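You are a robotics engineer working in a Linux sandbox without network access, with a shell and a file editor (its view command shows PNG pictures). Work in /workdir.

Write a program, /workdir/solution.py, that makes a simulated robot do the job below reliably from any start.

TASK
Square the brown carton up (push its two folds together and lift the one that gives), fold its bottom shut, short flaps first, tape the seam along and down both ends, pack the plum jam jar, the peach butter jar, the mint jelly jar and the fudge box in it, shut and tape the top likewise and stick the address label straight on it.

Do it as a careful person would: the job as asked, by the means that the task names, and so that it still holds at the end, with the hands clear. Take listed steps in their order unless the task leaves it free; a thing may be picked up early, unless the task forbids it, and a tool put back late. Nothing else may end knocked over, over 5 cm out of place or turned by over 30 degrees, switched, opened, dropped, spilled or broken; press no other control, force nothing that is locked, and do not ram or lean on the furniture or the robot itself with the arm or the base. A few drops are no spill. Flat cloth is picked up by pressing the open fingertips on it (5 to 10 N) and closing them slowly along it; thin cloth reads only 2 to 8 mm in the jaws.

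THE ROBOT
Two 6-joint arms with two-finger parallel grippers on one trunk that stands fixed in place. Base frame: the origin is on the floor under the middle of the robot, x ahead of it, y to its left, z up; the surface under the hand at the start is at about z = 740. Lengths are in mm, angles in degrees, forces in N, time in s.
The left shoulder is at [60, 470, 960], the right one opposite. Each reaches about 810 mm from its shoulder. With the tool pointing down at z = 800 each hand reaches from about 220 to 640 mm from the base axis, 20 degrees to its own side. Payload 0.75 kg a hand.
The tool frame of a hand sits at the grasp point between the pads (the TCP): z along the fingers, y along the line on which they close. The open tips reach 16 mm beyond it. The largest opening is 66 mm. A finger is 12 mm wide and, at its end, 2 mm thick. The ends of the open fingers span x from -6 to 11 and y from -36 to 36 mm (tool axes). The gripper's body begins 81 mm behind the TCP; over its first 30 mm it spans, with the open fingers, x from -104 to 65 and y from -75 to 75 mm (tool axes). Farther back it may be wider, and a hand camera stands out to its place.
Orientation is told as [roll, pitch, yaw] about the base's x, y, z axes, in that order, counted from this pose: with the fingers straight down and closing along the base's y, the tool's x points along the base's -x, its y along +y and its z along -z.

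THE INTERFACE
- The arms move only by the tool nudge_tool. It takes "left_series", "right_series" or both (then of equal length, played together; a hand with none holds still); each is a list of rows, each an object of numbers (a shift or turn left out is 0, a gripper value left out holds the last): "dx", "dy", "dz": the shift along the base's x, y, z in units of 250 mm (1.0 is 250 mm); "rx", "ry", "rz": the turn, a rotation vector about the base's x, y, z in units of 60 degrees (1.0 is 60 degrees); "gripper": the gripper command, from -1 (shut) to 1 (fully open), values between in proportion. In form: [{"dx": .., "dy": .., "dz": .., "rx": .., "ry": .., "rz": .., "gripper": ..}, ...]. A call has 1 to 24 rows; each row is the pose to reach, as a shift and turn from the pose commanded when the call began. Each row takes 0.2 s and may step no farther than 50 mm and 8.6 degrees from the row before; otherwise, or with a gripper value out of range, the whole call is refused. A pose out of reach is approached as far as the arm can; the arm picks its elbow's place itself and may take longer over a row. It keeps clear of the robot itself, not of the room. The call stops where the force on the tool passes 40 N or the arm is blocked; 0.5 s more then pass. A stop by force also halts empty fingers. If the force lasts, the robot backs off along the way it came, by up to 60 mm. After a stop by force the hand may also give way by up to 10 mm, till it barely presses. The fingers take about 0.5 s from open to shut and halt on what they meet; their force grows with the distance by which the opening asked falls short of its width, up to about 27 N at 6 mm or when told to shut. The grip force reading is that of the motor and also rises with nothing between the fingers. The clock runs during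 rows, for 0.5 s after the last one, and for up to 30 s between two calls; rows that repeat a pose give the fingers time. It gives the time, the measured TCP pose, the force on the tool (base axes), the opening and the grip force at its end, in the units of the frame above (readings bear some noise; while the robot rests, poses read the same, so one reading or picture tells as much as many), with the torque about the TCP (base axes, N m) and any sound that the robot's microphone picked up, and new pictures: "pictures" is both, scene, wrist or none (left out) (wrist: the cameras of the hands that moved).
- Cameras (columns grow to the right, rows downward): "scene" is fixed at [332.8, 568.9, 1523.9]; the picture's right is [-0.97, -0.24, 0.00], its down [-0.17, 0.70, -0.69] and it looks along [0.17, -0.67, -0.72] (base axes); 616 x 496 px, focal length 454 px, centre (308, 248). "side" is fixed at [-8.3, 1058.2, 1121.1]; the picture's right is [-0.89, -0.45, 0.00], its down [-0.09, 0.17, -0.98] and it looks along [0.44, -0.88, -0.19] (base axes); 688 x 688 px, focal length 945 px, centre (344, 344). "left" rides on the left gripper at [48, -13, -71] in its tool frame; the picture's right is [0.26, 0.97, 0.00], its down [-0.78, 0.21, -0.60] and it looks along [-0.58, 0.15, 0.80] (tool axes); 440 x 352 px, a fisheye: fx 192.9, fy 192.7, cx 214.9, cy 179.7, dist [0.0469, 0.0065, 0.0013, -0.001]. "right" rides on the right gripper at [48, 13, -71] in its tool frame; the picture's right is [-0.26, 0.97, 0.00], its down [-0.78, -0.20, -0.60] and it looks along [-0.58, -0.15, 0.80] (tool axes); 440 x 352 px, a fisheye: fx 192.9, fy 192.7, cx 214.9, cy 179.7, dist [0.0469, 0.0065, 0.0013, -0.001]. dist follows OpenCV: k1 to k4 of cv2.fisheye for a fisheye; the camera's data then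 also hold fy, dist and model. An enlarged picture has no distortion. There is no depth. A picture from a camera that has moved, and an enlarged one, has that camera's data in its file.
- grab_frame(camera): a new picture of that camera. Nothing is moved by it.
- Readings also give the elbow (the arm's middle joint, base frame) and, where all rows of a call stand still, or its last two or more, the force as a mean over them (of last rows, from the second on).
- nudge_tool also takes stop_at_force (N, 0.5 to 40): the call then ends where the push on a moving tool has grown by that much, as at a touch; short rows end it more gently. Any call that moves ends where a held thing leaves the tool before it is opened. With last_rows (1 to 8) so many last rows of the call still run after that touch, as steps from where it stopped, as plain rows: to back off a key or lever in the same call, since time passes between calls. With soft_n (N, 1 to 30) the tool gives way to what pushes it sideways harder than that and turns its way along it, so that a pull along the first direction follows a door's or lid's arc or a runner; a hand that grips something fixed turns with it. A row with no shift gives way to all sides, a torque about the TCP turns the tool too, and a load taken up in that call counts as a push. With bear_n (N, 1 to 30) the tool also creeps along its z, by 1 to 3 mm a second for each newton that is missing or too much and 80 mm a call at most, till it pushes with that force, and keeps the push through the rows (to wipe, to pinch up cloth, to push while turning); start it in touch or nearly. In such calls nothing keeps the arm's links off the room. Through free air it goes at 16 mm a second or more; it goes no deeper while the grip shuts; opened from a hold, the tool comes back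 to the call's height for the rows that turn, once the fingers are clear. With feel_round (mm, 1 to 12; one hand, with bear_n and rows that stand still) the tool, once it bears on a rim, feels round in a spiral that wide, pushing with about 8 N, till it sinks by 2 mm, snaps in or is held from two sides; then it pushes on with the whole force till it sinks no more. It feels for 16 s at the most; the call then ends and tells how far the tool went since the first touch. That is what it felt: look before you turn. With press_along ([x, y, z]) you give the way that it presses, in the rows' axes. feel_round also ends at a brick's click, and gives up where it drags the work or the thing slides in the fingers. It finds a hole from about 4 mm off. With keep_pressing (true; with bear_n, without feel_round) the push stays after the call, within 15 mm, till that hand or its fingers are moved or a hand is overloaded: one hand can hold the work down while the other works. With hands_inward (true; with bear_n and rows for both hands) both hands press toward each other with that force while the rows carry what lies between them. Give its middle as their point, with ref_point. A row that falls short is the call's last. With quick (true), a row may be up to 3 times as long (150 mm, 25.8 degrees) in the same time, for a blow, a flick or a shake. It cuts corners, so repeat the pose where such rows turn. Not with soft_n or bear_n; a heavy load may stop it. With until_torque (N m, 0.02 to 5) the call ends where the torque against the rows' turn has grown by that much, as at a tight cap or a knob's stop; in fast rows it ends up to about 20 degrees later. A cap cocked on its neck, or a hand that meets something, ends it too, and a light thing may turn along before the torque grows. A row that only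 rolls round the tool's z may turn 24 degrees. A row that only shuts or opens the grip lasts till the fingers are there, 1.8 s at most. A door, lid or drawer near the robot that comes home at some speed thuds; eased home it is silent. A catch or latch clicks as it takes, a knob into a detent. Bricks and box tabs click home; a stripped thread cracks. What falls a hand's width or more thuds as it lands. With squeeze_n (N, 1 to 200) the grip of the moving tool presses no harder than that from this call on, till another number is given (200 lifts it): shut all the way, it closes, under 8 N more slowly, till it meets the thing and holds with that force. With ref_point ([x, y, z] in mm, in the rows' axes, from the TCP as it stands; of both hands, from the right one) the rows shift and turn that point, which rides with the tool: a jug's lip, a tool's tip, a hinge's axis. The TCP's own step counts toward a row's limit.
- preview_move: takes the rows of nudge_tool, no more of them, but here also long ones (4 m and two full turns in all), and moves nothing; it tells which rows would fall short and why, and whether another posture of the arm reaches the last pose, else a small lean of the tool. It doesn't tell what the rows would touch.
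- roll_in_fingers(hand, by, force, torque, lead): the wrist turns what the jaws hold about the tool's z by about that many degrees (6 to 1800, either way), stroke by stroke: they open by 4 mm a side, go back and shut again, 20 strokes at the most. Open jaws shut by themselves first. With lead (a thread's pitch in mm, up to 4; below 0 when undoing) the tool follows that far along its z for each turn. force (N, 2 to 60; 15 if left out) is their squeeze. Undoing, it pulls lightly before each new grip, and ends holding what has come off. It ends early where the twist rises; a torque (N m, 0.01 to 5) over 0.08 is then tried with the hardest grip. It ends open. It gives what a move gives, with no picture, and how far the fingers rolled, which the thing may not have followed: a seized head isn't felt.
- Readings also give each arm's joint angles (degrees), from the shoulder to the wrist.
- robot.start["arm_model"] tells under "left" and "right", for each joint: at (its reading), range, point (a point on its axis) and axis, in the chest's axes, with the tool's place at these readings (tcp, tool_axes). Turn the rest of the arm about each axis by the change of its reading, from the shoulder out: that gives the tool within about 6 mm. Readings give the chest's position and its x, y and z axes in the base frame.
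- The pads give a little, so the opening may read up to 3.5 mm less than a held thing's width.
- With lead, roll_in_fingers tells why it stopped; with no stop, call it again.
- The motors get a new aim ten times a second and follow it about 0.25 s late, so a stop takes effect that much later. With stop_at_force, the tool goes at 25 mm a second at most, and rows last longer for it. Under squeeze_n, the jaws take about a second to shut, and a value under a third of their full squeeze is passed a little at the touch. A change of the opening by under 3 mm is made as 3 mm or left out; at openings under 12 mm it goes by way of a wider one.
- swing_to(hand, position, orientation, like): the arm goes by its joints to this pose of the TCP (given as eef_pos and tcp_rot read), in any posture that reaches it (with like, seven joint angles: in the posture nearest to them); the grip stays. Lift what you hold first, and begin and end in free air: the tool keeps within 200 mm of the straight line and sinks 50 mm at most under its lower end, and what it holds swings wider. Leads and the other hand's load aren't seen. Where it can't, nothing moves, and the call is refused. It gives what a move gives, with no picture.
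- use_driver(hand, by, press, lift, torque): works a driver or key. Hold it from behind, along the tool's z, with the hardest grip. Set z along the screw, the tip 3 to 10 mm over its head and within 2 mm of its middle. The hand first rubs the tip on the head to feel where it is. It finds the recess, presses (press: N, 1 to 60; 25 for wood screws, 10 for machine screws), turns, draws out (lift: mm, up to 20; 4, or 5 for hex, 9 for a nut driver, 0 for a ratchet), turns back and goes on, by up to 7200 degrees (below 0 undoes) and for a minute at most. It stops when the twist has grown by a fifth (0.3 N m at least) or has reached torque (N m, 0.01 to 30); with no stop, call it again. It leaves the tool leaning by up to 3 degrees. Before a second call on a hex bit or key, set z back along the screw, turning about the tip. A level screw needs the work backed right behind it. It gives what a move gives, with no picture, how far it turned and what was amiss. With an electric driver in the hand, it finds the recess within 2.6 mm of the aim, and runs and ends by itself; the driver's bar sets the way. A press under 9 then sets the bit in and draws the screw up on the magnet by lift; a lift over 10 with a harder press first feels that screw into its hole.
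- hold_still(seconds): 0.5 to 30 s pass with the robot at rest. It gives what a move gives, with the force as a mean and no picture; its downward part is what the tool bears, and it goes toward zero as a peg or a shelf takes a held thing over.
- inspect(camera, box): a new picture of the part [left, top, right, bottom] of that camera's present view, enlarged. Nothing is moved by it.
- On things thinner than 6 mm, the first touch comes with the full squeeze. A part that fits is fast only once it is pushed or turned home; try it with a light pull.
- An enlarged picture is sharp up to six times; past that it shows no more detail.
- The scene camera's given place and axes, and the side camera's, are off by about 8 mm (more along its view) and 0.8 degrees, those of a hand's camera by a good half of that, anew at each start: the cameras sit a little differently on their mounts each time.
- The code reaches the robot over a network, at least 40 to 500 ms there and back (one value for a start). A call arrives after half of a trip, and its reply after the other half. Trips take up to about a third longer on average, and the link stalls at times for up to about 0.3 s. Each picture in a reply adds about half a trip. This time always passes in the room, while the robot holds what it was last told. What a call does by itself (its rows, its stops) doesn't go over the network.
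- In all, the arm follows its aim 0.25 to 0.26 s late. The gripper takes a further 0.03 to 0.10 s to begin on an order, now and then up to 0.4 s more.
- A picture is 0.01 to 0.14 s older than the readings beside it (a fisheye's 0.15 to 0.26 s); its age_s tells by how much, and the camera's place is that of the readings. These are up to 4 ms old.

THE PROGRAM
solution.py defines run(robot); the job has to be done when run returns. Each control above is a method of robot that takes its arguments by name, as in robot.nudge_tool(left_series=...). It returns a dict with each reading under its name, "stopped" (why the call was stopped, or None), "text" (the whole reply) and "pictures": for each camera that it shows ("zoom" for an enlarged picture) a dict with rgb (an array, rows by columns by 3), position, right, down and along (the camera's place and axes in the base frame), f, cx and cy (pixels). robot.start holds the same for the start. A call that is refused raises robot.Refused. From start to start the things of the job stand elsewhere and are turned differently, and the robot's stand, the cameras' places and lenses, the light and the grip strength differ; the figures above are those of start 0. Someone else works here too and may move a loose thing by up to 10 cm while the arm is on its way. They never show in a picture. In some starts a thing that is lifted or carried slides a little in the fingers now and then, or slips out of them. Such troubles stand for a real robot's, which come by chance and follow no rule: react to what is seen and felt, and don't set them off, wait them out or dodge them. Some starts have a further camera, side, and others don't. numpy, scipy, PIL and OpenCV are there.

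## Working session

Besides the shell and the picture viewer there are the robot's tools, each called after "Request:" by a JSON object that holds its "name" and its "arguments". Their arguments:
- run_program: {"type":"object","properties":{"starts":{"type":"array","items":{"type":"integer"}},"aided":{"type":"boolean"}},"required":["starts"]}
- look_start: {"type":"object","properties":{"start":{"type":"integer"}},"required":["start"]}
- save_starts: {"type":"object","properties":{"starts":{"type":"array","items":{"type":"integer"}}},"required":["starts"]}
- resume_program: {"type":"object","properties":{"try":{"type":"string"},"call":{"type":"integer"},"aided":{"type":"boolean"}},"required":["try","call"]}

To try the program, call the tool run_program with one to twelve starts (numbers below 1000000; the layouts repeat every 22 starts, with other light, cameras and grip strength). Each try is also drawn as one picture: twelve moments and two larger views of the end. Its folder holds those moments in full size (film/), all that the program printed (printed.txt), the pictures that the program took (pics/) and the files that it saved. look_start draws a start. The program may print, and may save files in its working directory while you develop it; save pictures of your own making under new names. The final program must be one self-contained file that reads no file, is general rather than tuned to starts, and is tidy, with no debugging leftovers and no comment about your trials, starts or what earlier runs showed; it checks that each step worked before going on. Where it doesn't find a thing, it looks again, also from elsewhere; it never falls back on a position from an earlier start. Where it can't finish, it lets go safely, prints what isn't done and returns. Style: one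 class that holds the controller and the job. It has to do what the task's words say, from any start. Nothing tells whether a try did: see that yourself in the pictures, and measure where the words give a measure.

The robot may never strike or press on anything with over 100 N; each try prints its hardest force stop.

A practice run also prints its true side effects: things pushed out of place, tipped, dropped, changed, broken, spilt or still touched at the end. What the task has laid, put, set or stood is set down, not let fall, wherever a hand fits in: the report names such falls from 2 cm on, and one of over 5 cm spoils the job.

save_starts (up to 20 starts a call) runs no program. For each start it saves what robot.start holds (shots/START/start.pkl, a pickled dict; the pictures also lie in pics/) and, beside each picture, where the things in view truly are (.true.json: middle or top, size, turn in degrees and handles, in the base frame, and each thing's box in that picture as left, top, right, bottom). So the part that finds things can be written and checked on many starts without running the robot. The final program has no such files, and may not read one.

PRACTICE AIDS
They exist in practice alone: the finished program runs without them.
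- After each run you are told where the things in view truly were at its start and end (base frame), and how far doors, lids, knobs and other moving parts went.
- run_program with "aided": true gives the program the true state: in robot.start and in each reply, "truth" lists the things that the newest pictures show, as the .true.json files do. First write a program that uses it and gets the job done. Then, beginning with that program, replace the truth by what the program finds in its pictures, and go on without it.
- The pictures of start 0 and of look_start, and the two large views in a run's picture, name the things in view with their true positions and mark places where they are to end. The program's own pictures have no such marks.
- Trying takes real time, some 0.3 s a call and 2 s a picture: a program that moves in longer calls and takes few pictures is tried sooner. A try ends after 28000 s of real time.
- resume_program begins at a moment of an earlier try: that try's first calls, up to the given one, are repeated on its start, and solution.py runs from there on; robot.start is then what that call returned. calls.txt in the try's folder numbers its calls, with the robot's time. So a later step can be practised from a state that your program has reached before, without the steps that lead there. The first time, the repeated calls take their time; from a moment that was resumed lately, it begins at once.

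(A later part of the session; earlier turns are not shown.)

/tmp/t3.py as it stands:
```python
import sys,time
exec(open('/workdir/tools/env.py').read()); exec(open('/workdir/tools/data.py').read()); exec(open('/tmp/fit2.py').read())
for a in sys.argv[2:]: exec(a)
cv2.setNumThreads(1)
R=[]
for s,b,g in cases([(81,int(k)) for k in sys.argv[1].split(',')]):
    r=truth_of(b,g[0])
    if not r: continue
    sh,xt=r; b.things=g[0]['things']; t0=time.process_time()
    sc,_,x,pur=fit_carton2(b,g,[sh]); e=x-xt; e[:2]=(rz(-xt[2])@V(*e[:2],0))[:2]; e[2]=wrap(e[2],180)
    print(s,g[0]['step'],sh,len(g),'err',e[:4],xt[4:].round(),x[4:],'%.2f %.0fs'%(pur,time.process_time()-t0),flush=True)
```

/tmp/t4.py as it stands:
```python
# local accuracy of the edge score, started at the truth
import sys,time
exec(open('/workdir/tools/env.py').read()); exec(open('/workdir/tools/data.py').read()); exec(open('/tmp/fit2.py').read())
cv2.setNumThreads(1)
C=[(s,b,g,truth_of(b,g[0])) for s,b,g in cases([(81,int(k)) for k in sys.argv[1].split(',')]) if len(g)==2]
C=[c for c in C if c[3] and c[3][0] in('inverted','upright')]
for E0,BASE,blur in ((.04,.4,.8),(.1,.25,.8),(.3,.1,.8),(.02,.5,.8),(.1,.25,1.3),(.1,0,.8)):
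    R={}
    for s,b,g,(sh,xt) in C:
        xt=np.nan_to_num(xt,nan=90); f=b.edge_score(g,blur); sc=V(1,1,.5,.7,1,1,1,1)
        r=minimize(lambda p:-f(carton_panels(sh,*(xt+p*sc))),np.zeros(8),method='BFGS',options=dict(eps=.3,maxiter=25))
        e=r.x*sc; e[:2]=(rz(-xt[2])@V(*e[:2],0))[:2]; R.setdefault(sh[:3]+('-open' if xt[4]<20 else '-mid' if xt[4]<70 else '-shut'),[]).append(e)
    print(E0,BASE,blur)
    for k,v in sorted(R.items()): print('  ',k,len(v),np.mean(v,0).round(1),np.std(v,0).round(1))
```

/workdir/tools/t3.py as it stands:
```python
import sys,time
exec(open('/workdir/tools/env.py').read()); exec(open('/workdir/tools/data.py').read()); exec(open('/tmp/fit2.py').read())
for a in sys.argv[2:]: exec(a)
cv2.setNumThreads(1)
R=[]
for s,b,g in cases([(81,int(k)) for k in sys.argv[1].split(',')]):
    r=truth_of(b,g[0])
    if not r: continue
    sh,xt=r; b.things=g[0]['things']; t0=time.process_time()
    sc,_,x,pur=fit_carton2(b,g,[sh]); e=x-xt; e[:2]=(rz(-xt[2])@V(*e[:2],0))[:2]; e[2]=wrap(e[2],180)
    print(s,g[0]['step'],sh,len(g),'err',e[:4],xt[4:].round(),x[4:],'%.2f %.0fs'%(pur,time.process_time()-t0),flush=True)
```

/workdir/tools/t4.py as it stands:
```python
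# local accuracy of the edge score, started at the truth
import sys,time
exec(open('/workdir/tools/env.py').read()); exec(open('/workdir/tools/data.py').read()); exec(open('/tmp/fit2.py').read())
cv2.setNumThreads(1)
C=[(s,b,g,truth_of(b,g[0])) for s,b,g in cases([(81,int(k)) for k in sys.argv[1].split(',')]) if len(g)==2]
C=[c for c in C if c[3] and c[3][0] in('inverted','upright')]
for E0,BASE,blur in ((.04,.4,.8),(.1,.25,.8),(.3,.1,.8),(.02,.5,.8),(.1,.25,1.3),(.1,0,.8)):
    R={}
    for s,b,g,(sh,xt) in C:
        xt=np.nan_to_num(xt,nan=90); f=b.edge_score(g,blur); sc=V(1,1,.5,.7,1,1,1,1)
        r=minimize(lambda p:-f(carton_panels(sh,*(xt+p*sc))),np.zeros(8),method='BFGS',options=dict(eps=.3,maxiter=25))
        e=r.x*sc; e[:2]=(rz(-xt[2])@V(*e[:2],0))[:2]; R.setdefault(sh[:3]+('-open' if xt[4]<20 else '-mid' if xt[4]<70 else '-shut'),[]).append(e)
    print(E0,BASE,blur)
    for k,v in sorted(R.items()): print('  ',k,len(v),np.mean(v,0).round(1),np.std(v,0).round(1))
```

```bash
cd /workdir; cat src/n_shut.py src/o_tape.py src/p_label.py src/x_job.py
```

```text
    # ------------------------------------------------------------------ folding

    def hold_short_flaps(self):
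        """Folds both short flaps in; the right hand's open fingers end up one on each."""
        def near(angle, out=0):
            x, z = on_flap(HALF_LENGTH, angle, 45, out)
            return self.at(-x, 18, z - 4, hand(-15, 45), 0)

        def far(angle, out=0):
            x, z = on_flap(HALF_LENGTH, angle, min(52 + angle / 3, 66), out)
            return self.at(x - 33, -14, z - 4, hand(90, 55 + min(angle, 90) / 5, 180), 66)

        for side, (point, rot, opening) in (('left', near(0, 25)), ('right', far(0, 25))):
            self.swing(side, within_reach(side, (point + Z * 70, rot)))
            self.go(side, (point, rot, opening))
        self.settle('left', 'right')
        self.move(left=[near(a) for a in (0, 15, 30, 45, 60, 75, 90, 98)],
                  right=[far(a) for a in (0, 10, 20, 30, 40, 50, 60, 70)], speed=50)
        self.trace('near')
        self.go('right', far(85), far(100), speed=40)
        self.trace('far')
        self.go('left', near(80), near(70, 30), self.at(-170, 60, 120, hand(-15, 45)), speed=80)
        self.trace('both')

    def left_flap(self, angle, out=0):
        y, z = on_flap(HALF_WIDTH, angle, 56, out)
        return self.at(-20, y, z + 3, HOLDING, 0)

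    def right_flap(self, angle, out=0):
        y, z = on_flap(HALF_WIDTH, angle, 54, out)
        return self.at(-62, -y, z + 3, hand(108, 50, 180), 0)

    def fold_long_flaps(self, *sides):
        """Pushes the long flaps on these sides down. True if the hands then rest on the top."""
        flaps = {side: self.left_flap if side == 'left' else self.right_flap for side in sides}
        for side, flap in flaps.items():
            point, rot, _ = flap(0, 25)
            self.swing(side, within_reach(side, (point + Z * 70, rot)))
            self.go(side, flap(0, 25))
        self.settle(*sides)
        self.move(**{side: [flap(a) for a in (0, 15, 30, 45, 60, 75, 90, 112 if side == 'left' else 105)]
                     for side, flap in flaps.items()}, speed=50)
        self.trace('folded', *sides)
        return all(4 < self.give(side) < 32 for side in sides)

    def hold_seam(self):
        """The left hand goes from its flap across the seam and holds both; the right lets go."""
        self.go('left', self.left_flap(75), self.at(-20, 0, 22, HOLDING), self.at(-20, -17, 12, HOLDING),
                self.at(-20, -17, -20, HOLDING), speed=50)
        self.go('right', self.right_flap(80, 20), self.at(-62, -120, 100, hand(108, 50, 180), 50))
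        self.trace('hold')
        self.find_carton('inverted' if self.things[CARTON][0][2] > 900 else 'shut', sides=['right'])
        return 10 < self.give('left') < 33 and self.bends[1] > 45

    def shut_top(self):
        """Ends with the left hand across the seam, holding both long flaps. False if that fails."""
        if self.shape == 'open' or self.bends[0] < 25:
            self.hold_short_flaps()
            shut = self.fold_long_flaps('left')
            self.shift('right', Z * 100)
        else:
            shut = self.fold_long_flaps('left')
        return shut and self.fold_long_flaps('right') and self.hold_seam()

    def shut_bottom(self):
        """Turns the carton by one long flap, folds the other, then that one, and holds both."""
        if self.shape == 'inverted' and self.bends[0] > 25:
            return self.fold_long_flaps(*SIGN) and self.hold_seam()
        if self.shape == 'standing' and self.bends[0] < 55:
            self.crease_short_flaps()
            self.find_carton('standing')
        start, yaw = self.things[CARTON]
        place, heading = self.work_place(), SEAM - 4
        place[2] = start[2]

        def pinch(angle, back=0, *opening):
            x, y, z = Y * HALF_WIDTH + rx(angle) @ vec(-70 - back, 0, 48)
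            return self.at(x, y, z, rx(angle) @ hand(0, 8), *opening)

        above, path = (pinch(0, 70)[0] + Z * 40, pinch(0)[1]), []
        for t in np.linspace(1, 0, 7):
            self.things[CARTON] = start + (place - start) * t, yaw + (heading + 4 - yaw) * t
            path.insert(0, pinch(0))
        self.swing('left', above, *path)
        self.go('left', pinch(0, 50, 44))
        self.settle('left')
        self.go('left', pinch(0), speed=60)
        self.grip('left', 0)
        self.trace('pinched')
        if self.opening('left') < 1:
            return False
        self.go('left', *path, speed=60, turn=20)
        self.things[CARTON] = place, heading
        self.trace('turned')
        self.find_carton(self.shape, sides=['right'])
        if not self.fold_long_flaps('right'):
            return False
        self.go('left', *[pinch(a) for a in (0, 20, 40, 60, 72, 45)], speed=50)
        self.trace('rolled')
        self.go('left', pinch(45, 0, 30), pinch(45, 0), pinch(45, 60), speed=50)
        self.shift('left', vec(0, 40, 60), 0)
        self.swing('left', self.at(-20, 90, 110, HOLDING))
        self.go('left', self.left_flap(40, 15), self.left_flap(45), self.left_flap(60), speed=50)
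        return self.hold_seam()

    def on_wall(self, k, place, angle, second, lift=0, y=69):
        """Open fingertips on a long wall of the carton, tipped by `angle` from bottom up.

        They hold only while they stand nearly square to the wall, so they ride with it.
        """
        centre, yaw = place
        c, s = cos_sin(angle)
        axes = rz(yaw) @ ry(-angle)
        middle = vec(*centre[:2], TABLE + 86 * abs(c) + 103 * s + lift)
        return tips_at(middle + axes @ vec(52, k * y, 0 if second else 63),
                       axes @ ry(180 * second) @ hand(-k * 90, 11), 66)

    def tip_over(self, second, place):
        """Squeezes the carton between both hands and gives it a quarter turn onto a new place."""
        start = self.things[CARTON]

        def wall(k, t, lift=0, y=69):
            between = [a + (b - a) * t for a, b in zip(start, place)]
            return self.on_wall(k, between, 90 * (second + t), second, lift, y)

        for side, k in SIGN.items():
            self.swing(side, wall(k, 0, 60, 110), wall(k, 0), wall(k, .5), wall(k, 1))
        self.both(lambda k: [wall(k, 0, 0, 92)])
        self.settle(*SIGN)
        self.both(lambda k: [wall(k, 0, 3)], speed=30)
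        self.trace('squeezed')
        if not 140 < self.span() < 175:
            self.both(lambda k: [wall(k, 0, 0, 100), wall(k, 0, 80, 130)])
            return
        grip = np.mean([self.pose(side)[0][2] - wall(k, 0)[0][2] for side, k in SIGN.items()])
        self.both(lambda k: [wall(k, t, 22) for t in np.linspace(0, 1, 7)], speed=70, turn=25)
        self.trace('turned', round(grip, 1))
        self.move(**{side: [self.shifted(side, Z * (wall(k, 1, grip - 2)[0][2] - self.pose(side)[0][2]))]
                     for side, k in SIGN.items()}, speed=30)
        self.trace('set down')
        self.both(lambda k: [wall(k, 1, 0, 88), wall(k, 1, 60, 100), wall(k, 1, 110, 150)], speed=80)
        self.things[CARTON] = place

    def flip(self):
        """Turns the carton the right way up, by way of one of its ends."""
        def cost(place):
            hands = [hand_outline(side, self.on_wall(k, place, 180, 1, 0, 80), 66)
                     for side, k in SIGN.items()]
            return (3 * max(0, 12 - self.clearance(np.vstack(hands), [CARTON]))
                    + np.linalg.norm(place[0] - self.work_place()))

        place = min(((self.work_place() + (x, y, 0), SEAM + 3) for x in (0, -10, -20)
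                     for y in range(-25, 26, 5)), key=cost)
        self.trace('! flip to', place, cost(place))
        self.tip_over(0, place)
        self.find_carton('lying')
        self.tip_over(1, place)

    # ------------------------------------------------------------------ taping

    def gun_lying(self, raised=0, up=0):
        """The hand on the gun's handle, with the gun lying (0) or stood up on its roller (1).

        While the table bears the roller, the gun's weight can't turn it in the fingers.
        """
        centre, yaw = self.things[GUN]
        end = ROLLER - Z * 29
        axes = rz(yaw - 25 * raised) @ ry(36 * raised**2) @ rx(90 * raised)
        rest = vec(*centre[:2], TABLE + 29 + 13 * math.hypot(*axes[:2, 2]) + up)
        point = rest + rz(yaw) @ (end - GUN_CENTRE) + axes @ (self.gun_grip[0] - end)
        return point, axes @ self.gun_grip[1]

    def grip_gun(self):
        def handle(back=50):
            rot = self.gun_lying(.11)[1]
            return self.gun_lying()[0] - rot[:, 2] * back, rot

        self.gun_grip = GUN_GRIP
        for _ in range(4):
            if self.come_to(GUN, 'right', handle, flipped=True):
                self.go('right', handle(30) + (50,), handle(0), speed=60)
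                self.grip('right', 0)
                if abs(self.opening('right') - 19) < 4:
                    self.gun_home = self.gun_home or self.things[GUN]
                    return
                self.leave_gun()
        raise Unfinished('the tape gun could not be gripped')

    def leave_gun(self):
        self.let_go('right', 60)
        self.shift('right', -130 * self.goal('right')[1][:, 2])

    def widen_gap(self):
        """Slides the gun aside for the time being, where it leaves too little room to work in."""
        low, high = self.gap()
        centre, yaw = self.things[GUN]
        side = rectangle(154, 62, 20) @ rz(yaw).T + (*centre[:2], TABLE)
        shift = 0
        while (high - low + shift < 480
               and self.clearance(side - Y * (shift + 5), (CARTON, GUN)) > 18):
            shift += 5
        if shift > 25:
            self.grip_gun()
            self.shift('right', -Y * shift, speed=40)
            self.things[GUN] = self.things[GUN][0] - Y * shift, self.things[GUN][1]
            self.leave_gun()
            self.still_there(GUN, 'right')

    def take_gun(self):
        self.grip_gun()
        self.payload['right'] = .45
        self.go('right', *[self.gun_lying(t) for t in np.linspace(.2, 1, 9)], turn=25)
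        self.go('right', self.gun_lying(1, 30), self.gun_lying(1, self.things[CARTON][0][2] - 660))

    def put_gun_back(self):
        self.go('right', self.gun_lying(1, self.things[CARTON][0][2] - 660))
        self.measure_gun()
        self.go('right', self.gun_lying(1, 30))
        self.settle('right', within=3)
        self.go('right', self.gun_lying(1), speed=40)
        self.go('right', *[self.gun_lying(t) for t in np.linspace(.9, .11, 9)], turn=25)
        self.trace('! laid')
        self.leave_gun()

    def roller_at(self, x, z, pitch, twist=0):
        """The hand that puts the roller here over the seam; a twist of the wrist presses it on."""
        centre, yaw = self.things[CARTON]
        axes = rz(yaw) @ ry(pitch) @ rx(90)
        point = centre + rz(yaw) @ vec(x, 0, z) + axes @ (self.gun_grip[0] - ROLLER)
        return point, rz(yaw) @ ry(pitch + twist) @ rx(90) @ self.gun_grip[1]

    def roll(self, *places, speed=30):
        self.go('right', *[self.roller_at(*place) for place in places], speed=speed, turn=15)
        self.tape_report(places[-1])

    def roller_push(self):
        """The level force at the roller, along the seam, that would explain the wrist's torque."""
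        point, rot = self.pose('right')
        lever = rot @ self.gun_grip[1].T @ (ROLLER - self.gun_grip[0])
        return self.torque('right') @ rz(self.things[CARTON][1])[:, 1] / lever[2] * 1000

    def roll_on_wall(self, k, heights, pitch):
        """Rolls along the far (1) or near (-1) end wall, pressing hard enough for the tape to take."""
        free, twist = self.roller_push(), 20
        self.roll((k * 116, heights[0], pitch), speed=50)
        for z in heights:
            self.roll((k * 110, z, pitch, k * twist))
            while k * (self.roller_push() - free) < 5.7 and twist < 35:
                twist += 4
                self.roll((k * 110, z, pitch, k * twist))
        return k * twist

    def press_on_top(self, x, z, pitch):
        """Rolls to a place on the seam; gives the height to aim at for the right pressure."""
        self.roll((x, z, pitch), speed=40)
        return np.clip(z + self.give('right') - 22, -22, 0)

    def laid(self):
        """The stretches of tape that were heard to come off the roll since it last parted."""
        return ' '.join(self.sounds).split('snap')[-1].count('rip')

    def start_strip(self):
        """Lays the tape up the far end and round onto the top. Gives the height to go on at."""
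        for _ in range(3):
            self.roll((150, 55, 84), speed=80)
            self.measure_gun()
            self.roll((145, -45, 84), speed=80)
            self.settle('right', within=3)
            self.sounds = []
            self.roll_on_wall(1, (-45, -32, -20, -6), 84)
            far = self.laid()
            self.roll((116, -6, 84))
            self.measure_gun()
            self.roll((116, 26, 86))
            self.settle('right', within=6)
            if far >= 2:
                self.roll((92, 24, 88))
                z = self.press_on_top(84, 4, 88)
                z = self.press_on_top(76, z, 88)
                z = self.press_on_top(55, z, 88)
                if self.laid() > far:
                    return z
                self.roll((55, 55, 86))
        raise Bumped('the tape would not take')

    def tape_seam(self):
        """One strip up the far end, along the seam and down the near end. True if it ran unbroken."""
        self.roll((160, 100, 50), (155, 80, 68), speed=120)
        z = self.start_strip()
        begun = self.laid()
        self.go('left', self.shifted('left', Z * 55), self.at(-20, 50, 40, HOLDING),
                self.at(-20, 50, -20, HOLDING), speed=60)
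        self.trace('hold')
        self.sounds = []
        z = self.press_on_top(-20, z, 86)
        z = self.press_on_top(-75, z, 84)
        self.roll((-100, z, 82), (-128, z + 5, 78))
        top = self.laid()
        self.roll((-132, -14, 40))
        self.measure_gun()
        self.roll((-132, -14, 40))
        self.settle('right', within=3)
        twist = self.roll_on_wall(-1, (-14, -32, -52), 40)
        whole = ' '.join(self.sounds).split('snap')[0].count('rip')
        for pitch in (47, 54, 60, 66):
            self.roll((-110, -52, pitch, twist))
            if self.sounds[-1:] == ['snap']:
                break
        self.roll((-125, -52, 48), (-150, -50, 48), (-150, 50, 48), speed=60)
        self.go('left', self.shifted('left', Z * 70), self.shifted('left', vec(30, 100, 100)))
        self.roll((0, 120, 45), speed=100)
        self.trace('! taped', begun, top, whole)
        return top >= 3 and whole >= top + 2

    # ------------------------------------------------------------------ labelling

    def label_pinch(self, heading, up=0, back=0):
        """The left hand on the corner of the label that stands out from the feeder."""
        centre, yaw = self.things[LABEL]
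        axes = rz(yaw + 90)
        point = centre + axes @ (vec(-49, 22, up) - rz(heading) @ X * back)
        return tips_at(point, axes @ hand(heading, 15, -90))

    def take_label(self):
        def room(heading):
            poses = [self.label_pinch(heading, 0, back) for back in (0, 45)]
            wrists = [point - rot[:, 2] * HAND for point, rot in poses]
            return min(min(wrist[0] for wrist in wrists) - 240, 0) - abs(heading + 70)

        self.search(LABEL, 'left')
        for _ in range(3):
            heading = max(range(-80, -44, 10), key=room)
            self.swing('left', self.label_pinch(heading, 110, 60), self.label_pinch(heading),
                       self.at(-49, 51, 20, hand(heading, 15, -90)))
            self.go('left', self.label_pinch(heading, 55, 40) + (24,))
            if self.still_there(LABEL, 'left'):
                break
        self.go('left', self.label_pinch(heading, 0, 45))
        self.settle('left')
        self.go('left', self.label_pinch(heading), speed=30)
        self.grip('left', 0)
        self.trace('label', heading)
        point, rot = self.goal('left')
        room = np.clip((point - rot[:, 2] * HAND)[0] - 235, 0, 60)
        back = rz(self.things.pop(LABEL)[1]) @ -Y * room
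        self.go('left', *[self.shifted('left', back * part + Z * up)
                          for part, up in ((0, 15), (.35, 40), (1, 80), (1, 130))], speed=30)
        return heading

    def stick_label(self):
        """Lays the label on the left top flap, along the seam, and presses it on."""
        heading = self.take_label()

        def laid(z, pitch, droop):
            return self.at(-49, 51, z, ry(-droop) @ hand(heading, pitch, -90))

        def dab(x, y, z):
            return self.at(x, y, z, hand(90, 60), 50)

        self.swing('right', dab(0, -60, 150)[:2])
        self.go('left', laid(105, 8, 15))
        self.settle('left')
        self.look('left')
        self.look('right')
        self.go('left', laid(40, 8, 15), laid(25, 8, 12), laid(14, 12, 5), laid(7, 15, 0), speed=30)
        self.go('right', dab(22, 22, 30))
        self.go('right', dab(22, 22, -6), speed=40)
        self.trace('pressed')
        self.grip('left', 14)
        self.shift('left', -40 * self.goal('left')[1][:, 2], speed=30)
        self.shift('left', vec(0, 60, 100), 66)
        for x, y in ((22, 57), (22, 5), (-22, 5), (-22, 30), (-22, 57)):
            self.go('right', self.shifted('right', Z * 26), dab(x, y, 20), dab(x, y, -6), speed=70)
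        self.shift('right', vec(0, -80, 120), 66)

    # ------------------------------------------------------------------ the job

    def open_carton(self):
        for height in (5.5, 6.5, 4.5, 7.3, 5.5, 3.5):
            self.line_up_flat()
            if self.square(height):
                self.things[CARTON] = self.things[CARTON][0] + Y * 72, 0
                self.find_carton('tube')
                return
        raise Unfinished('the carton would not square up')

    def seal(self, shapes, shut):
        """Shuts one end of the carton and tapes it, and does so again until the tape holds."""
        for _ in range(5):
            self.find_carton(*shapes)
            if not shut():
                self.back_off()
                continue
            self.take_gun()
            unbroken = self.tape_seam()
            if self.shape == 'shut':
                self.things[GUN] = self.gun_home
            self.put_gun_back()
            self.find_carton(self.shape)
            if unbroken and min(self.bends) > 60:
                return
        raise Unfinished('the flaps would not stay shut')

    def back_off(self):
        """Opens both hands a little and takes them up, clear of the carton."""
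        self.move(**{side: [self.shifted(side, 0, self.opening(side) + 14)] for side in SIGN}, hold=2)
        self.move(**{side: [within_reach(side, self.shifted(side, shift)) for shift in (
            Z * 25 - 30 * self.goal(side)[1][:, 2],
            Y * SIGN[side] * 50 + Z * max(50, 1010 - self.goal(side)[0][2]))] for side in SIGN}, speed=80)

    def seal_bottom(self):
        self.seal(('standing', 'inverted'), self.shut_bottom)

    def seal_top(self):
        self.seal(('open', 'shut'), self.shut_top)

    def label(self):
        self.stick_label()
        self.watch(SIGN, 0)

    def steps(self):
        return [('survey', self.survey), ('lane', self.clear_lane), ('open', self.open_carton),
                ('stand', self.stand_up), ('bottom', self.seal_bottom), ('flip', self.flip),
                ('pack', self.pack), ('top', self.seal_top),
                ('label', self.label)]
```

```bash
cd /workdir; cat /tmp/fit2.py; cp /tmp/fit2.py /tmp/t3.py /tmp/t4.py tools/; cat exp/dev.py; cat mk; cat tools/dry.py; cat tools/sub.py
```

```text
def carton_panels(shape, x, y, yaw, skew=0, *bends):
    """The carton as panels of four corners each: skewed, and bent at the flaps on top."""
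    if shape == 'tube':
        c, s = cos_sin(90 - skew)
        ring = [(102, 1), (102 - 149 * c, 2 + 149 * s), (-102 - 149 * c, 2 + 149 * s), (-102, 1)]
        panels = [[(end, *corner) for end in (-121, 121) for corner in pair]
                  for pair in zip(ring, ring[1:] + ring[:1])]
    elif shape == 'flat':
        panels = cuboid(121, HALF_FLAT, 2, 9)[[(0, 2, 4, 6), (1, 3, 5, 7)], ]
    elif shape == 'lying':
        panels = cuboid(86, 76, 0, 206)[[(0, 1, 2, 3), (0, 1, 4, 5), (2, 3, 6, 7), (1, 3, 5, 7), (0, 2, 4, 6)], ]
    else:
        panels = []
        for turn, bend in zip((0, 180, 90, 270), bends):
            hinge, half, top = (HALF_LENGTH, 76, -4) if turn % 180 else (HALF_WIDTH, 103, 0)
            top += RIM[shape] - TABLE
            c, s = cos_sin(bend)
            wall = [(end, hinge + 1.5, z) for z in (0, top) for end in (-half, half)]
            flap = [(end, hinge - r * s + c, top + r * c + s) for r in (0, 73) for end in (3 - half, half - 3)]
            panels += list([wall, flap] @ rz(turn).T)
        panels = panels @ np.array([X, Y + X * cos_sin(skew)[1], Z])
    return panels @ rz(yaw).T + (x, y, TABLE)
RIM={'inverted':911,'upright':839}
E0,BASE,LAM=.04,.4,.04
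def edge_score(self, views, blur):
    """A function that tells how well the visible edges of panels lie on edges in the views."""
    slopes = []
    for view in views:
        smooth = cv2.GaussianBlur(self.tints(view)[..., :3], (0, 0), blur) * blur
        down, right = np.gradient(smooth, axis=(0, 1))
        seen = cv2.erode(self.clear_of_hands(view), np.ones((5, 5)))
        slopes.append(np.dstack([(right * right).sum(2), 2 * (right * down).sum(2), (down * down).sum(2), seen]))
    along = np.linspace(.06, .94, 9)[:, None]

    def score(panels):
        begin, end = panels[:, (0, 0, 3, 3)].reshape(-1, 1, 3), panels[:, (1, 2, 1, 2)].reshape(-1, 1, 3)
        points = begin + (end - begin) * along
        sides = panels[:, 1:3] - panels[:, :1]
        to_panel = np.linalg.inv(np.concatenate([sides, unit(np.cross(sides[:, :1], sides[:, 1:]))], 1))
        local = (points.reshape(-1, 3) - panels[:, :1]) @ to_panel
        total = 0
        for view, slope in zip(views, slopes):
            eye = (view['eye'] - panels[:, :1]) @ to_panel
            hit = eye + (local - eye) * eye[..., 2:] / (eye - local + 1e-9)[..., 2:]
            hidden = (local[..., 2] * np.sign(eye[..., 2]) < -1) & (np.abs(hit[..., :2] - .5).max(-1) < .495)
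            pixels = self.project(view, points).astype(np.float32)
            dx, dy = np.moveaxis(np.gradient(pixels, axis=1), 2, 0)
            xx, xy, yy, seen = np.moveaxis(cv2.remap(slope, pixels, None, cv2.INTER_LINEAR), 2, 0)
            length = np.hypot(dx, dy) + 1e-6
            across = np.sqrt(np.abs(xx * dy * dy - xy * dx * dy + yy * dx * dx)) / length
            total += (seen * length * (across / (across + E0) - BASE)).ravel() @ ~hidden.any(0)
        return total
    return score
def clear_of_hands(self, view):
    mask = self.tints(view)[..., 3].copy()
    side = SIDE[-SIGN[view['side']]]
    other = hand_outline(side, self.true_pose(side, view['other']), 30)
    if ((other - view['eye']) @ view['axes'][:, 2]).min() > 30:
        cv2.fillConvexPoly(mask, cv2.convexHull(self.project(view, other).astype(np.int32)), 0)
    return mask
CartonPacker.edge_score=edge_score; CartonPacker.clear_of_hands=clear_of_hands
def cases(runs):
    for run,s in runs:
        b,vs=run_views(run,s); last=None; grp=[]
        for v in vs+[{}]:
            if 'fit' in v and grp and v['all'] is grp[0]['all'] or 'fit' in v and grp and v['fit'][0][1]==grp[0]['fit'][0][1]: grp.append(v); continue
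            if grp: yield s,b,grp
            grp=[v] if 'fit' in v else []
def truth_of(b,v):
    t=v['all']; shape=v['shape']; (c0,a0),_=v['fit']
    if CARTON not in t: return None
    sh={'standing':'inverted','open':'upright','shut':'upright'}.get(shape,shape)
    c,a=carton_truth(t,shape if shape!='upright' else 'open',a0); c=Dev.own(b,c); a+=b.gauge[2]
    w=[x['now'] if 'back' not in n else 180-x['now'] for n,x in t.items() if n.endswith('wall')]
    if sh=='tube': return sh,V(*c[:2],a,90-w[0])
    if sh in('flat','lying'): return sh,V(*c[:2],a)
    f=rz(-a)@(Dev.own(b,t[CARTON]['centre'])-c); skew=0
    if w:
        skew=(90-w[0])*(1 if sh=='upright' else -1)*SK; c=c-rz(a)@X*f[1]*math.sin(math.radians(skew))
    bends=np.full(4,np.nan)
    for n,x in t.items():
        if n.endswith('bottom flap' if sh=='inverted' else 'top flap'):
            p=rz(-a)@(Dev.own(b,x['centre'])-c)
            bends[(0 if p[1]>0 else 1) if 'front' in n or 'back' in n else (2 if p[0]<0 else 3)]=x['now']
    return sh,np.r_[c[:2],a,skew,bends]
SK=-1
PRESET={'flat':[()],'lying':[()],'tube':[(80,),(50,),(15,)],
 **dict.fromkeys(('inverted','upright'),[(0,0,0,0,0),(0,0,0,85,85),(0,50,50,90,90),(0,88,88,90,90)])}
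def fit_carton2(self, views, shapes):
    centre, yaw = self.things[CARTON]
    def solids(shape,x): return [(BROWN,p) for p in carton_panels(shape,*x)]
    outline = self.outline_score(views, solids('inverted',(*centre[:2], yaw, 0,0,0,0,0)), .25)
    rough, fine = self.edge_score(views,1.8), self.edge_score(views,.8)
    fits=[]
    for shape in shapes:
        def brown(x): return outline(solids(shape,x))[0]
        def near(x): return brown(x)*LAM+rough(carton_panels(shape,*x))
        def exact(x): return brown(x)*LAM/2+fine(carton_panels(shape,*x))-(x[3]**2/2 if len(x)>4 else 0)
        tried = [vec(centre[0] + x, centre[1] + y, yaw + turn, *bends)
                 for x, y, turn, bends in itertools.product((0, -55, 55), (0, -55, 55), (0, -30, 30, -60, 60, 90), PRESET[shape])]
        starts=[max(tried[:len(PRESET[shape])], key=brown)] + sorted(tried, key=brown)[-3:]
        n=4 if shape=='tube' else 3
        starts=[np.r_[self.best_fit(lambda p:brown(np.r_[p,x[n:]]),x[:n],vec(20,20,12,12)[:n]),x[n:]] for x in starts]
        x=max(starts,key=near); x[2]=yaw+wrap(x[2]-yaw,180)
        for score,step in ((near,5),(near,3),(exact,2)):
            for i in range(4,len(x)):
                x=max((np.r_[x[:i],a,x[i+1:]] for a in (np.arange(-15,121 if i>5 else 94,3) if score is near else x[i]+np.arange(-6,6.1))),key=score)
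            m=min(4,len(x)) if score is exact else n
            x[:m]=self.best_fit(lambda p:score(np.r_[p,x[m:]]),x[:m],vec(1,1,.5,.7)[:m]*step)
        fits.append((near(x),shape,x,outline(solids(shape,x))[1]))
    return max(fits,key=lambda f:f[0])

import pickle, base64, json, time, zlib, traceback
np.set_printoptions(precision=1, suppress=True, linewidth=170)
V=vec; K=tuple(SIGN.items()); TN={GUN:'red tape gun'}
class Tap:
    def __init__(s,r,b): s.r,s.b=r,b
    def __getattr__(s,n):
        f=getattr(s.r,n)
        if n in('start','Refused'): return f
        def g(**k):
            o=f(**k)
            if o.get('pictures'): s.b.note(o)
            return o
        return g
def log(*a):
    with open('log.txt','a') as f: print(' '.join(' '.join(map(str,a)).split()),file=f)
class Dev(CartonPacker):
    SPY=()
    SKIP=('robot','reply','truth','fresh','views','saved')
    def __init__(self, robot):
        if 'left_eef_pos' not in robot.start: robot.start.update(robot.hold_still(seconds=.5))
        self.truth={}; self.fresh={}; self.saved=[]; self.step=''
        super().__init__(Tap(robot,self)); self.note(robot.start)
        if ST: self.__dict__.update(pickle.loads(zlib.decompress(base64.b64decode(ST))))
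    def state(self, tag):
        d={k:v for k,v in self.__dict__.items() if k not in self.SKIP}
        with open('state.txt','a') as f: f.write(json.dumps([tag,self.reply['time'],base64.b64encode(zlib.compress(pickle.dumps(d))).decode()])+'\n')
    def note(self, r):
        t=r.get('truth') or []
        if isinstance(t,dict): t=t['things']
        self.fresh={x['name']:x for x in t}; self.truth.update(self.fresh)
    def look(self,side):
        v=super().look(side); self.saved.append(dict(v,truth=dict(self.fresh),step=self.step,time=self.reply['time'],things=dict(self.things),by=traceback.extract_stack()[-2].name)); return v
    def plan_rows(self, paths, speed, turn):
        for s in paths:
            m=max(reach(s,*w[:2]) for w in paths[s])
            if m>604: log('  ! far',s,round(m))
        rows=super().plan_rows(paths,speed,turn)
        for s in paths:
            q=min((r[s][0] for r in rows),key=joint_room)
            if joint_room(q)<1: log('  ! limit',s,q)
            if min(abs(r[s][0][4]) for r in rows)<8: log('  ! singular',s)
        return rows
    def extra(self):
        x=[l[:110] for l in self.reply['text'].split('\n') if l and not l.startswith(('left_','right_','time','chest')) and 'joints allow' not in l and 'stops so far' not in l and not (l.startswith('heard') and self.payload['right']>.4 and 'thud' not in l)]
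        if x: log('  !',[f.name+':%d'%f.lineno for f in traceback.extract_stack() if f.name not in('go','move','both','shift','grip','extra','swing','swing_joints','run_steps')][-1],x)
    def move(self,*a,**k):
        ok=super().move(*a,**k); self.extra(); return ok
    def swing_joints(self,*a):
        ok=super().swing_joints(*a)
        if not ok: self.extra()
        return ok
    def trace(self, *tag):
        if self.SPY and self.step in self.SPY and not str(tag[0]).startswith(('!','room','floor','dragged')):
            self.zoom('scene',V(*self.things[CARTON][0][:2],830),260); t=self.fresh
            if CARTON in t: c,a=carton_truth(t,self.shape,self.things[CARTON][1]); tag+=('C',c[:2].round(),a,'t%g'%t[CARTON]['tilt'])
            if self.step=='open': tag+=tuple('w%.0f'%(180-x['now'] if 'back' in n else x['now']) for n,x in t.items() if n.endswith('wall'))[:1]
        if str(tag[0]).startswith('! '): return log(*tag)
        log(*tag,*['| %s e%s F%s o%.0f'%(s[0],np.round(self.pose(s)[0]-self.goal(s)[0]).astype(int),np.round(self.force(s)).astype(int),self.opening(s)) for s in SIGN])
    def snap(self, cam): return self.robot.grab_frame(camera=cam)
    def zoom(self, cam, p, half):
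        c=self.cams.get(cam)
        if not c: return
        d=np.asarray(p,float)-c['position']; z=d@c['along']
        u=c['cx']+c['f']*(d@c['right'])/z; v=c['cy']+c['f']*(d@c['down'])/z; h=c['f']*half/z; H,W=2*c['cy'],2*c['cx']; hw=h*W/H
        return self.robot.inspect(camera=cam,box=[int(max(0,u-hw)),int(max(0,v-h)),int(min(W,u+hw)),int(min(H,v+h))])
    def angles(self,t): return ' '.join('%s=%g'%(''.join(w[0] for w in n.split()[2:]),x['now']) for n,x in sorted(t.items()) if 'now' in x)
    def tape_report(b,l):
        W=rz(b.things[CARTON][1]); log(np.round(l).astype(int),'p%.1f'%b.roller_push(),'e',np.round(W.T@(b.pose('right')[0]-b.goal('right')[0])).astype(int),'F%.0f'%b.force('right')[2],''.join(s[0] for s in b.sounds))
    gauge=V(0,0,0)
    def own(b,c): return rz(b.gauge[2])@V(*c)+(*b.gauge[:2],0)
    def find_all(b,views):
        ok=super().find_all(views); t=b.truth; ns=[n for n in ITEMS+(LABEL,) if n in t]
        if len(ns)>2:
            b.gauge=least_squares(lambda x:np.ravel([(rz(x[2])@V(*t[n]['centre'])-b.things[n][0])[:2]+x[:2] for n in ns]),V(0,0,0),loss='cauchy',f_scale=2).x
            log('gauge',b.gauge,*[n[:4]+str(np.round(b.things[n][0]-b.own(t[TN.get(n,n)]['centre']))[:2].astype(int)) for n in ITEMS+(LABEL,GUN) if TN.get(n,n) in t])
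        return ok
    def calibrate(b,views):
        n=super().calibrate(views); log('inliers',n,b.errors['left'][:6],b.errors['right'][:6]); return n
    def still_there(b,n,side):
        ok=super().still_there(n,side); t=b.fresh.get(TN.get(n,n)); b.saved[-1]['name']=n
        if t: log('   err',(b.things[n][0]-b.own(t['centre']))[:2],'' if n in JARS else '%.0f'%wrap(b.things[n][1]-t['yaw']-b.gauge[2],180))
        return ok
    def find_carton(b,*shapes,**k):
        n=len(b.saved); t={}
        try: return super().find_carton(*shapes,**k)
        finally:
            for v in b.saved[n:]: t.update(v['truth']); v['shape']=b.shape; v['all']=t; v['fit']=b.things[CARTON],b.bends
            if CARTON in t:
                c,a=carton_truth(t,b.shape,b.things[CARTON][1]); c=b.own(c); a+=b.gauge[2]
                log('   err',(rz(-a)@(b.things[CARTON][0]-c))[:2],'%.1f'%(b.things[CARTON][1]-a),'tilt',t[CARTON]['tilt'],b.angles(t),*[m[:4]+str(np.round(rz(-a)@(b.own(t[m]['centre'])-c)).astype(int))+str(t[m]['tilt'] or '') for m in ITEMS+(LABEL,) if m in t and np.linalg.norm(V(*t[m]['centre'])-c)<130])
    def run_steps(self,first=None,last=None):
        if not ST: self.cams={c:{k:v for k,v in p.items() if k!='rgb'} for c,p in self.robot.start['pictures'].items() if c in('scene','side')}
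        st=self.steps(); names=[n for n,_ in st]
        try:
            for n,f in st[names.index(first or names[0]):names.index(last or names[-1])+1]:
                self.step=n; log('==',n,round(self.reply['time'])); f(); self.state(n)
            print('through',n,round(self.reply['time']))
        except Exception as e:
            print('FAILED in',self.step,repr(e)[:120]); log('FAILED',repr(e)[:150],[f.name+':%d'%f.lineno for f in traceback.extract_tb(e.__traceback__)][1:6]); self.snap('scene'); self.snap('left'); self.snap('right')
        finally:
            for i in range(0,len(self.saved),60): pickle.dump(dict(views=self.saved[i:i+60],errors=self.errors,tint=self.table_tint,gauge=self.gauge),open('views%s.pkl'%(i//60 or ''),'wb'))
def carton_truth(t,shape,near):
    f=t[CARTON]; c=V(*f['centre']); a=f['yaw']+90
    if shape=='flat': return V(*c[:2],TABLE)+rz(a)@V(0,-72,0),wrap(a)
    if shape=='tube': return V(*c[:2],TABLE),wrap(a)
    if shape=='lying':
        w=[V(*x['centre']) for n,x in t.items() if n in(CARTON,CARTON+' back wall')]
        if len(w)==2: a=bearing((w[0]-w[1])[:2])+90; a=near+wrap(a-near,180); c=(w[0]+w[1])/2
        else: a=near; c=c+rz(a)@Y*74.5*np.sign((V(400,0,0)-c)@rz(a)@Y)
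        c=c+rz(a)@X*36; return V(*c[:2],946),a
    up=shape in('open','shut'); c=c+rz(a)@X*(-74.5 if up else 74.5)
    return V(*c[:2],840 if up else 911),near+wrap(a-90-near,180)
RG=rz(180)@DOWN
def gun_truth(t,G0):
    t=t.get('red tape gun')
    if not t or 'handles' not in t: return None
    H=V(*t['handles'][0]); d=V(*t['centre'])-H
    def f(x):
        G=Rotation.from_rotvec(x).as_matrix()@G0
        return np.r_[G@V(94.3,17.2,0)-d,(math.degrees(math.acos(G[2,2]))-t['tilt'])*1.5,x*.5]
    r=least_squares(f,V(.01,.01,.01)); return H,Rotation.from_rotvec(r.x).as_matrix()@G0
def chk(tag,s,poses,kg=0,n=6):
    ps=[poses[0][:2]]+[blend(a,b,(i+1)/n) for a,b in zip(poses,poses[1:]) for i in range(n)]; o=[]
    for q in inverse(s,*ps[0]):
        qs=[q]
        for p in ps[1:]: qs.append(min((x+360*np.round((qs[-1]-x)/360) for x in inverse(s,*p)),key=lambda x:np.abs(x-qs[-1]).sum()))
        o.append('room %d bend %d'%(min(map(joint_room,qs)),min(abs(q[4]) for q in qs)))
    print(tag,s,'reach %d load %.1f'%(max(reach(s,*p) for p in ps),max(shoulder_load(inverse(s,*p)[0],kg) for p in ps)),'| A',o[0],'| B',o[1])
#!/bin/bash
# usage: ./mk CLASS [first [last [run start tag]]]   builds a dev solution.py; prints the call number to resume from
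cd /workdir; cat src/[a-y]_*.py > solution.py
python3 - "$@" >> solution.py <<'P'
import json,sys,glob
a=sys.argv[1:]+['']*6; st=None
if a[3]:
    d='/workdir/runs/%03d_start%s'%(int(a[3]),a[4])
    tag,t,st=[x for x in map(json.loads,open(d+'/state.txt')) if str(x[0])==a[5]][-1]
    n=[l.split()[0] for l in open(d+'/calls.txt') if l.split()[0].isdigit() and float(l.split()[1])<=t+.051][-1]
    print('resume',d,n,file=sys.stderr)
print('\nST=',repr(st)); print(open('/workdir/exp/dev.py').read())
print(open(a[0]).read() if a[0].endswith('.py') else 'def run(robot): %s(robot).run_steps(%r,%r)'%tuple(a[:3]))
P
python3 -c "import ast;ast.parse(open('/workdir/solution.py').read())"
# kinematic dry run of the whole job on a layout: ideal robot, ideal world
import sys,os; sys.path.insert(0,'/workdir/tools')
exec(open('/workdir/tools/env.py').read()); from summ import truth
os.chdir('/tmp')
class Dry(Dev):
    def is_bare(s,spot): return True
    def search(s,n,a): pass
    def balance_colours(s,v): pass
    def find_all(s,views):
        for n in ITEMS+(GUN,FEEDER,LABEL): x=s.truth[TN.get(n,n)]; s.things[n]=V(*x['centre']),x['yaw']
        s.things[CARTON]=carton_truth(s.truth,'flat',0); return True
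    def opening(s,a): return 19
    def __init__(s,n):
        s.truth={}; s.fresh={}; s.saved=[]; s.cams={}
        for m in range(n%22,40,22): s.truth.update(truth(m))
        s.truth.setdefault('red tape gun',dict(centre=[439,s.truth[CARTON]['centre'][1]-345,769],yaw=6))
        if FEEDER not in s.truth: s.truth[FEEDER]=dict(centre=[420,s.truth[CARTON]['centre'][1]+298,777],yaw=-90)
        f=s.truth[FEEDER]; s.truth[LABEL]=dict(centre=V(*f['centre'][:2],815)+rz(f['yaw']+90)@V(-26,0,0),yaw=f['yaw'])
        s.reply={'stopped':None,'text':'','time':0}
        for a in SIGN: s.reply.update({a+'_joint angles':np.insert(TOUR[-1],2,0),a+'_opening':50,a+'_contact_force':[0]*3,a+'_wrist_torque':[0]*3})
        r=s.reply; CartonPacker.__init__(s,type('R',(),dict(start=r))()); s.notes=[]; s.nflat=0
    def where(s): return [f.name for f in traceback.extract_stack() if f.name not in('go','move','both','shift','grip','swing','swing_joints','where','check','roll','settle','lower','press_on_top','roll_on_wall')][-1]
    def check(s,a,q,extra=''):
        w=[]
        if joint_room(q)<2: w.append('limit%d'%np.argmin(np.minimum(q-JOINT_LOW,JOINT_HIGH-q)))
        if abs(q[4])<8: w.append('singular')
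        if shoulder_load(q,s.payload[a])>13: w.append('load')
        p,R=forward(a,q); wr=p-R[:,2]*HAND
        if np.linalg.norm(wr-SHOULDER[a])>602: w.append('far')
        o=hand_outline(a,(p,R),30)
        if ((o[:,0]<190)&(o[:,2]<845)).any(): w.append('platform')
        if np.linalg.norm((wr-SHOULDER[a])[:2])<150 and s.where()!='survey': w.append('base')
        for n in (GUN,FEEDER)+ITEMS:
            if n in s.things and not (n==GUN and (s.payload[a]>.3 or 'gun' in s.where())) and not (n in ITEMS and s.where() in('pick','put_in','set_aside','let_go','come_to','turn_box','rise')) and not (n==FEEDER and s.where()=='take_label'):
                c=s.clearance(o,[m for m in s.things if m!=n])
                if c<0: w.append('hit '+n[:5]+' L%d'%[f.lineno for f in traceback.extract_stack() if f.name==s.where()][-1])
        for x in w:
            x='%s/%s:%s'%(s.where(),a[0],x)
            if x not in s.notes: s.notes.append(x)
    def setq(s,a,q): s.aim[a]=q; s.reply[a+'_joint angles']=np.insert(q,2,0)
    def move(s,speed=150.,turn=35.,hold=0,options=None,**paths):
        rows=CartonPacker.plan_rows(s,paths,max(speed,100),35)
        for r in rows:
            for a in paths: s.check(a,r[a][0]); s.setq(a,r[a][0])
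        return True
    def swing_joints(s,a,q): s.check(a,q); s.setq(a,q); return True
    def go(s,a,*w,**k):
        if traceback.extract_stack()[-2].name=='swing': s.notes.append('via:'+s.where()[:9])
        return s.move(**{a:w},**k)
    def look(s,a): pass
    def calibrate(s,v): return 999
    def tips(s,a):
        s.nt=getattr(s,'nt',0)+1; return V(0,SIGN[a]*(175 if s.nt<3 else 170),0)
    def span(s): return 155 if s.shape!='flat' else CartonPacker.span(s)
    def holds(s,a,n): return True
    def still_there(s,n,a): return True
    def measure_gun(s): s.gun_grip=V(40,0,-3),ry(0)@RG
    def trace(s,*t):
        if 0: s.notes.append(' '.join(str(x)[:24] for x in t))
        if t[0]=='picked' and t[3]: s.notes.append('awkward '+t[1][:4])
        if t[0]=='turned' and s.where()=='trace' and s.shape in('open','flat') : s.notes.append('turnbox')
    def give(s,a): return 15
    def laid(s): s.nl=getattr(s,'nl',0)+3; return s.nl
    def tape_seam(s): Dev.tape_seam(s); return True
    def tape_report(s,l): pass
    def find_carton(s,shape,*more,sides=SIGN):
        s.watch(sides,0); s.shape=shape; c,a=s.things[CARTON]; lo,hi=s.gap()
        if shape=='flat':
            s.nflat+=1
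            if s.nflat>1: c,a=s.next_stop(a)
        s.bends=(90*(s.shape!='standing'),90)
        if shape=='tube': s.bends=(74,)
        if shape not in('flat','tube'): c=V(*c[:2],840 if shape in('open','shut') else 911)
        s.things[CARTON]=c,a; return c,a
for n in map(int,sys.argv[1:] or range(22)):
    b=Dry(n)
    try:
        for _,f in b.steps(): f()
    except Unfinished as e: b.notes.append(repr(e))
    print(n,'gap %d'%(b.gap()[1]-b.gap()[0]),'; '.join(b.notes))
def sub(f,a,b):
    s=open('/workdir/'+(f if '/' in f else 'src/'+f)).read(); assert a in s,(f,a); open('/workdir/'+(f if '/' in f else 'src/'+f),'w').write(s.replace(a,b))
def cut(f,a,b,new):
    p='/workdir/'+(f if '/' in f else 'src/'+f); s=open(p).read(); i=s.index(a); j=s.index(b,i) if b else len(s); open(p,'w').write(s[:i]+new+s[j:])
```

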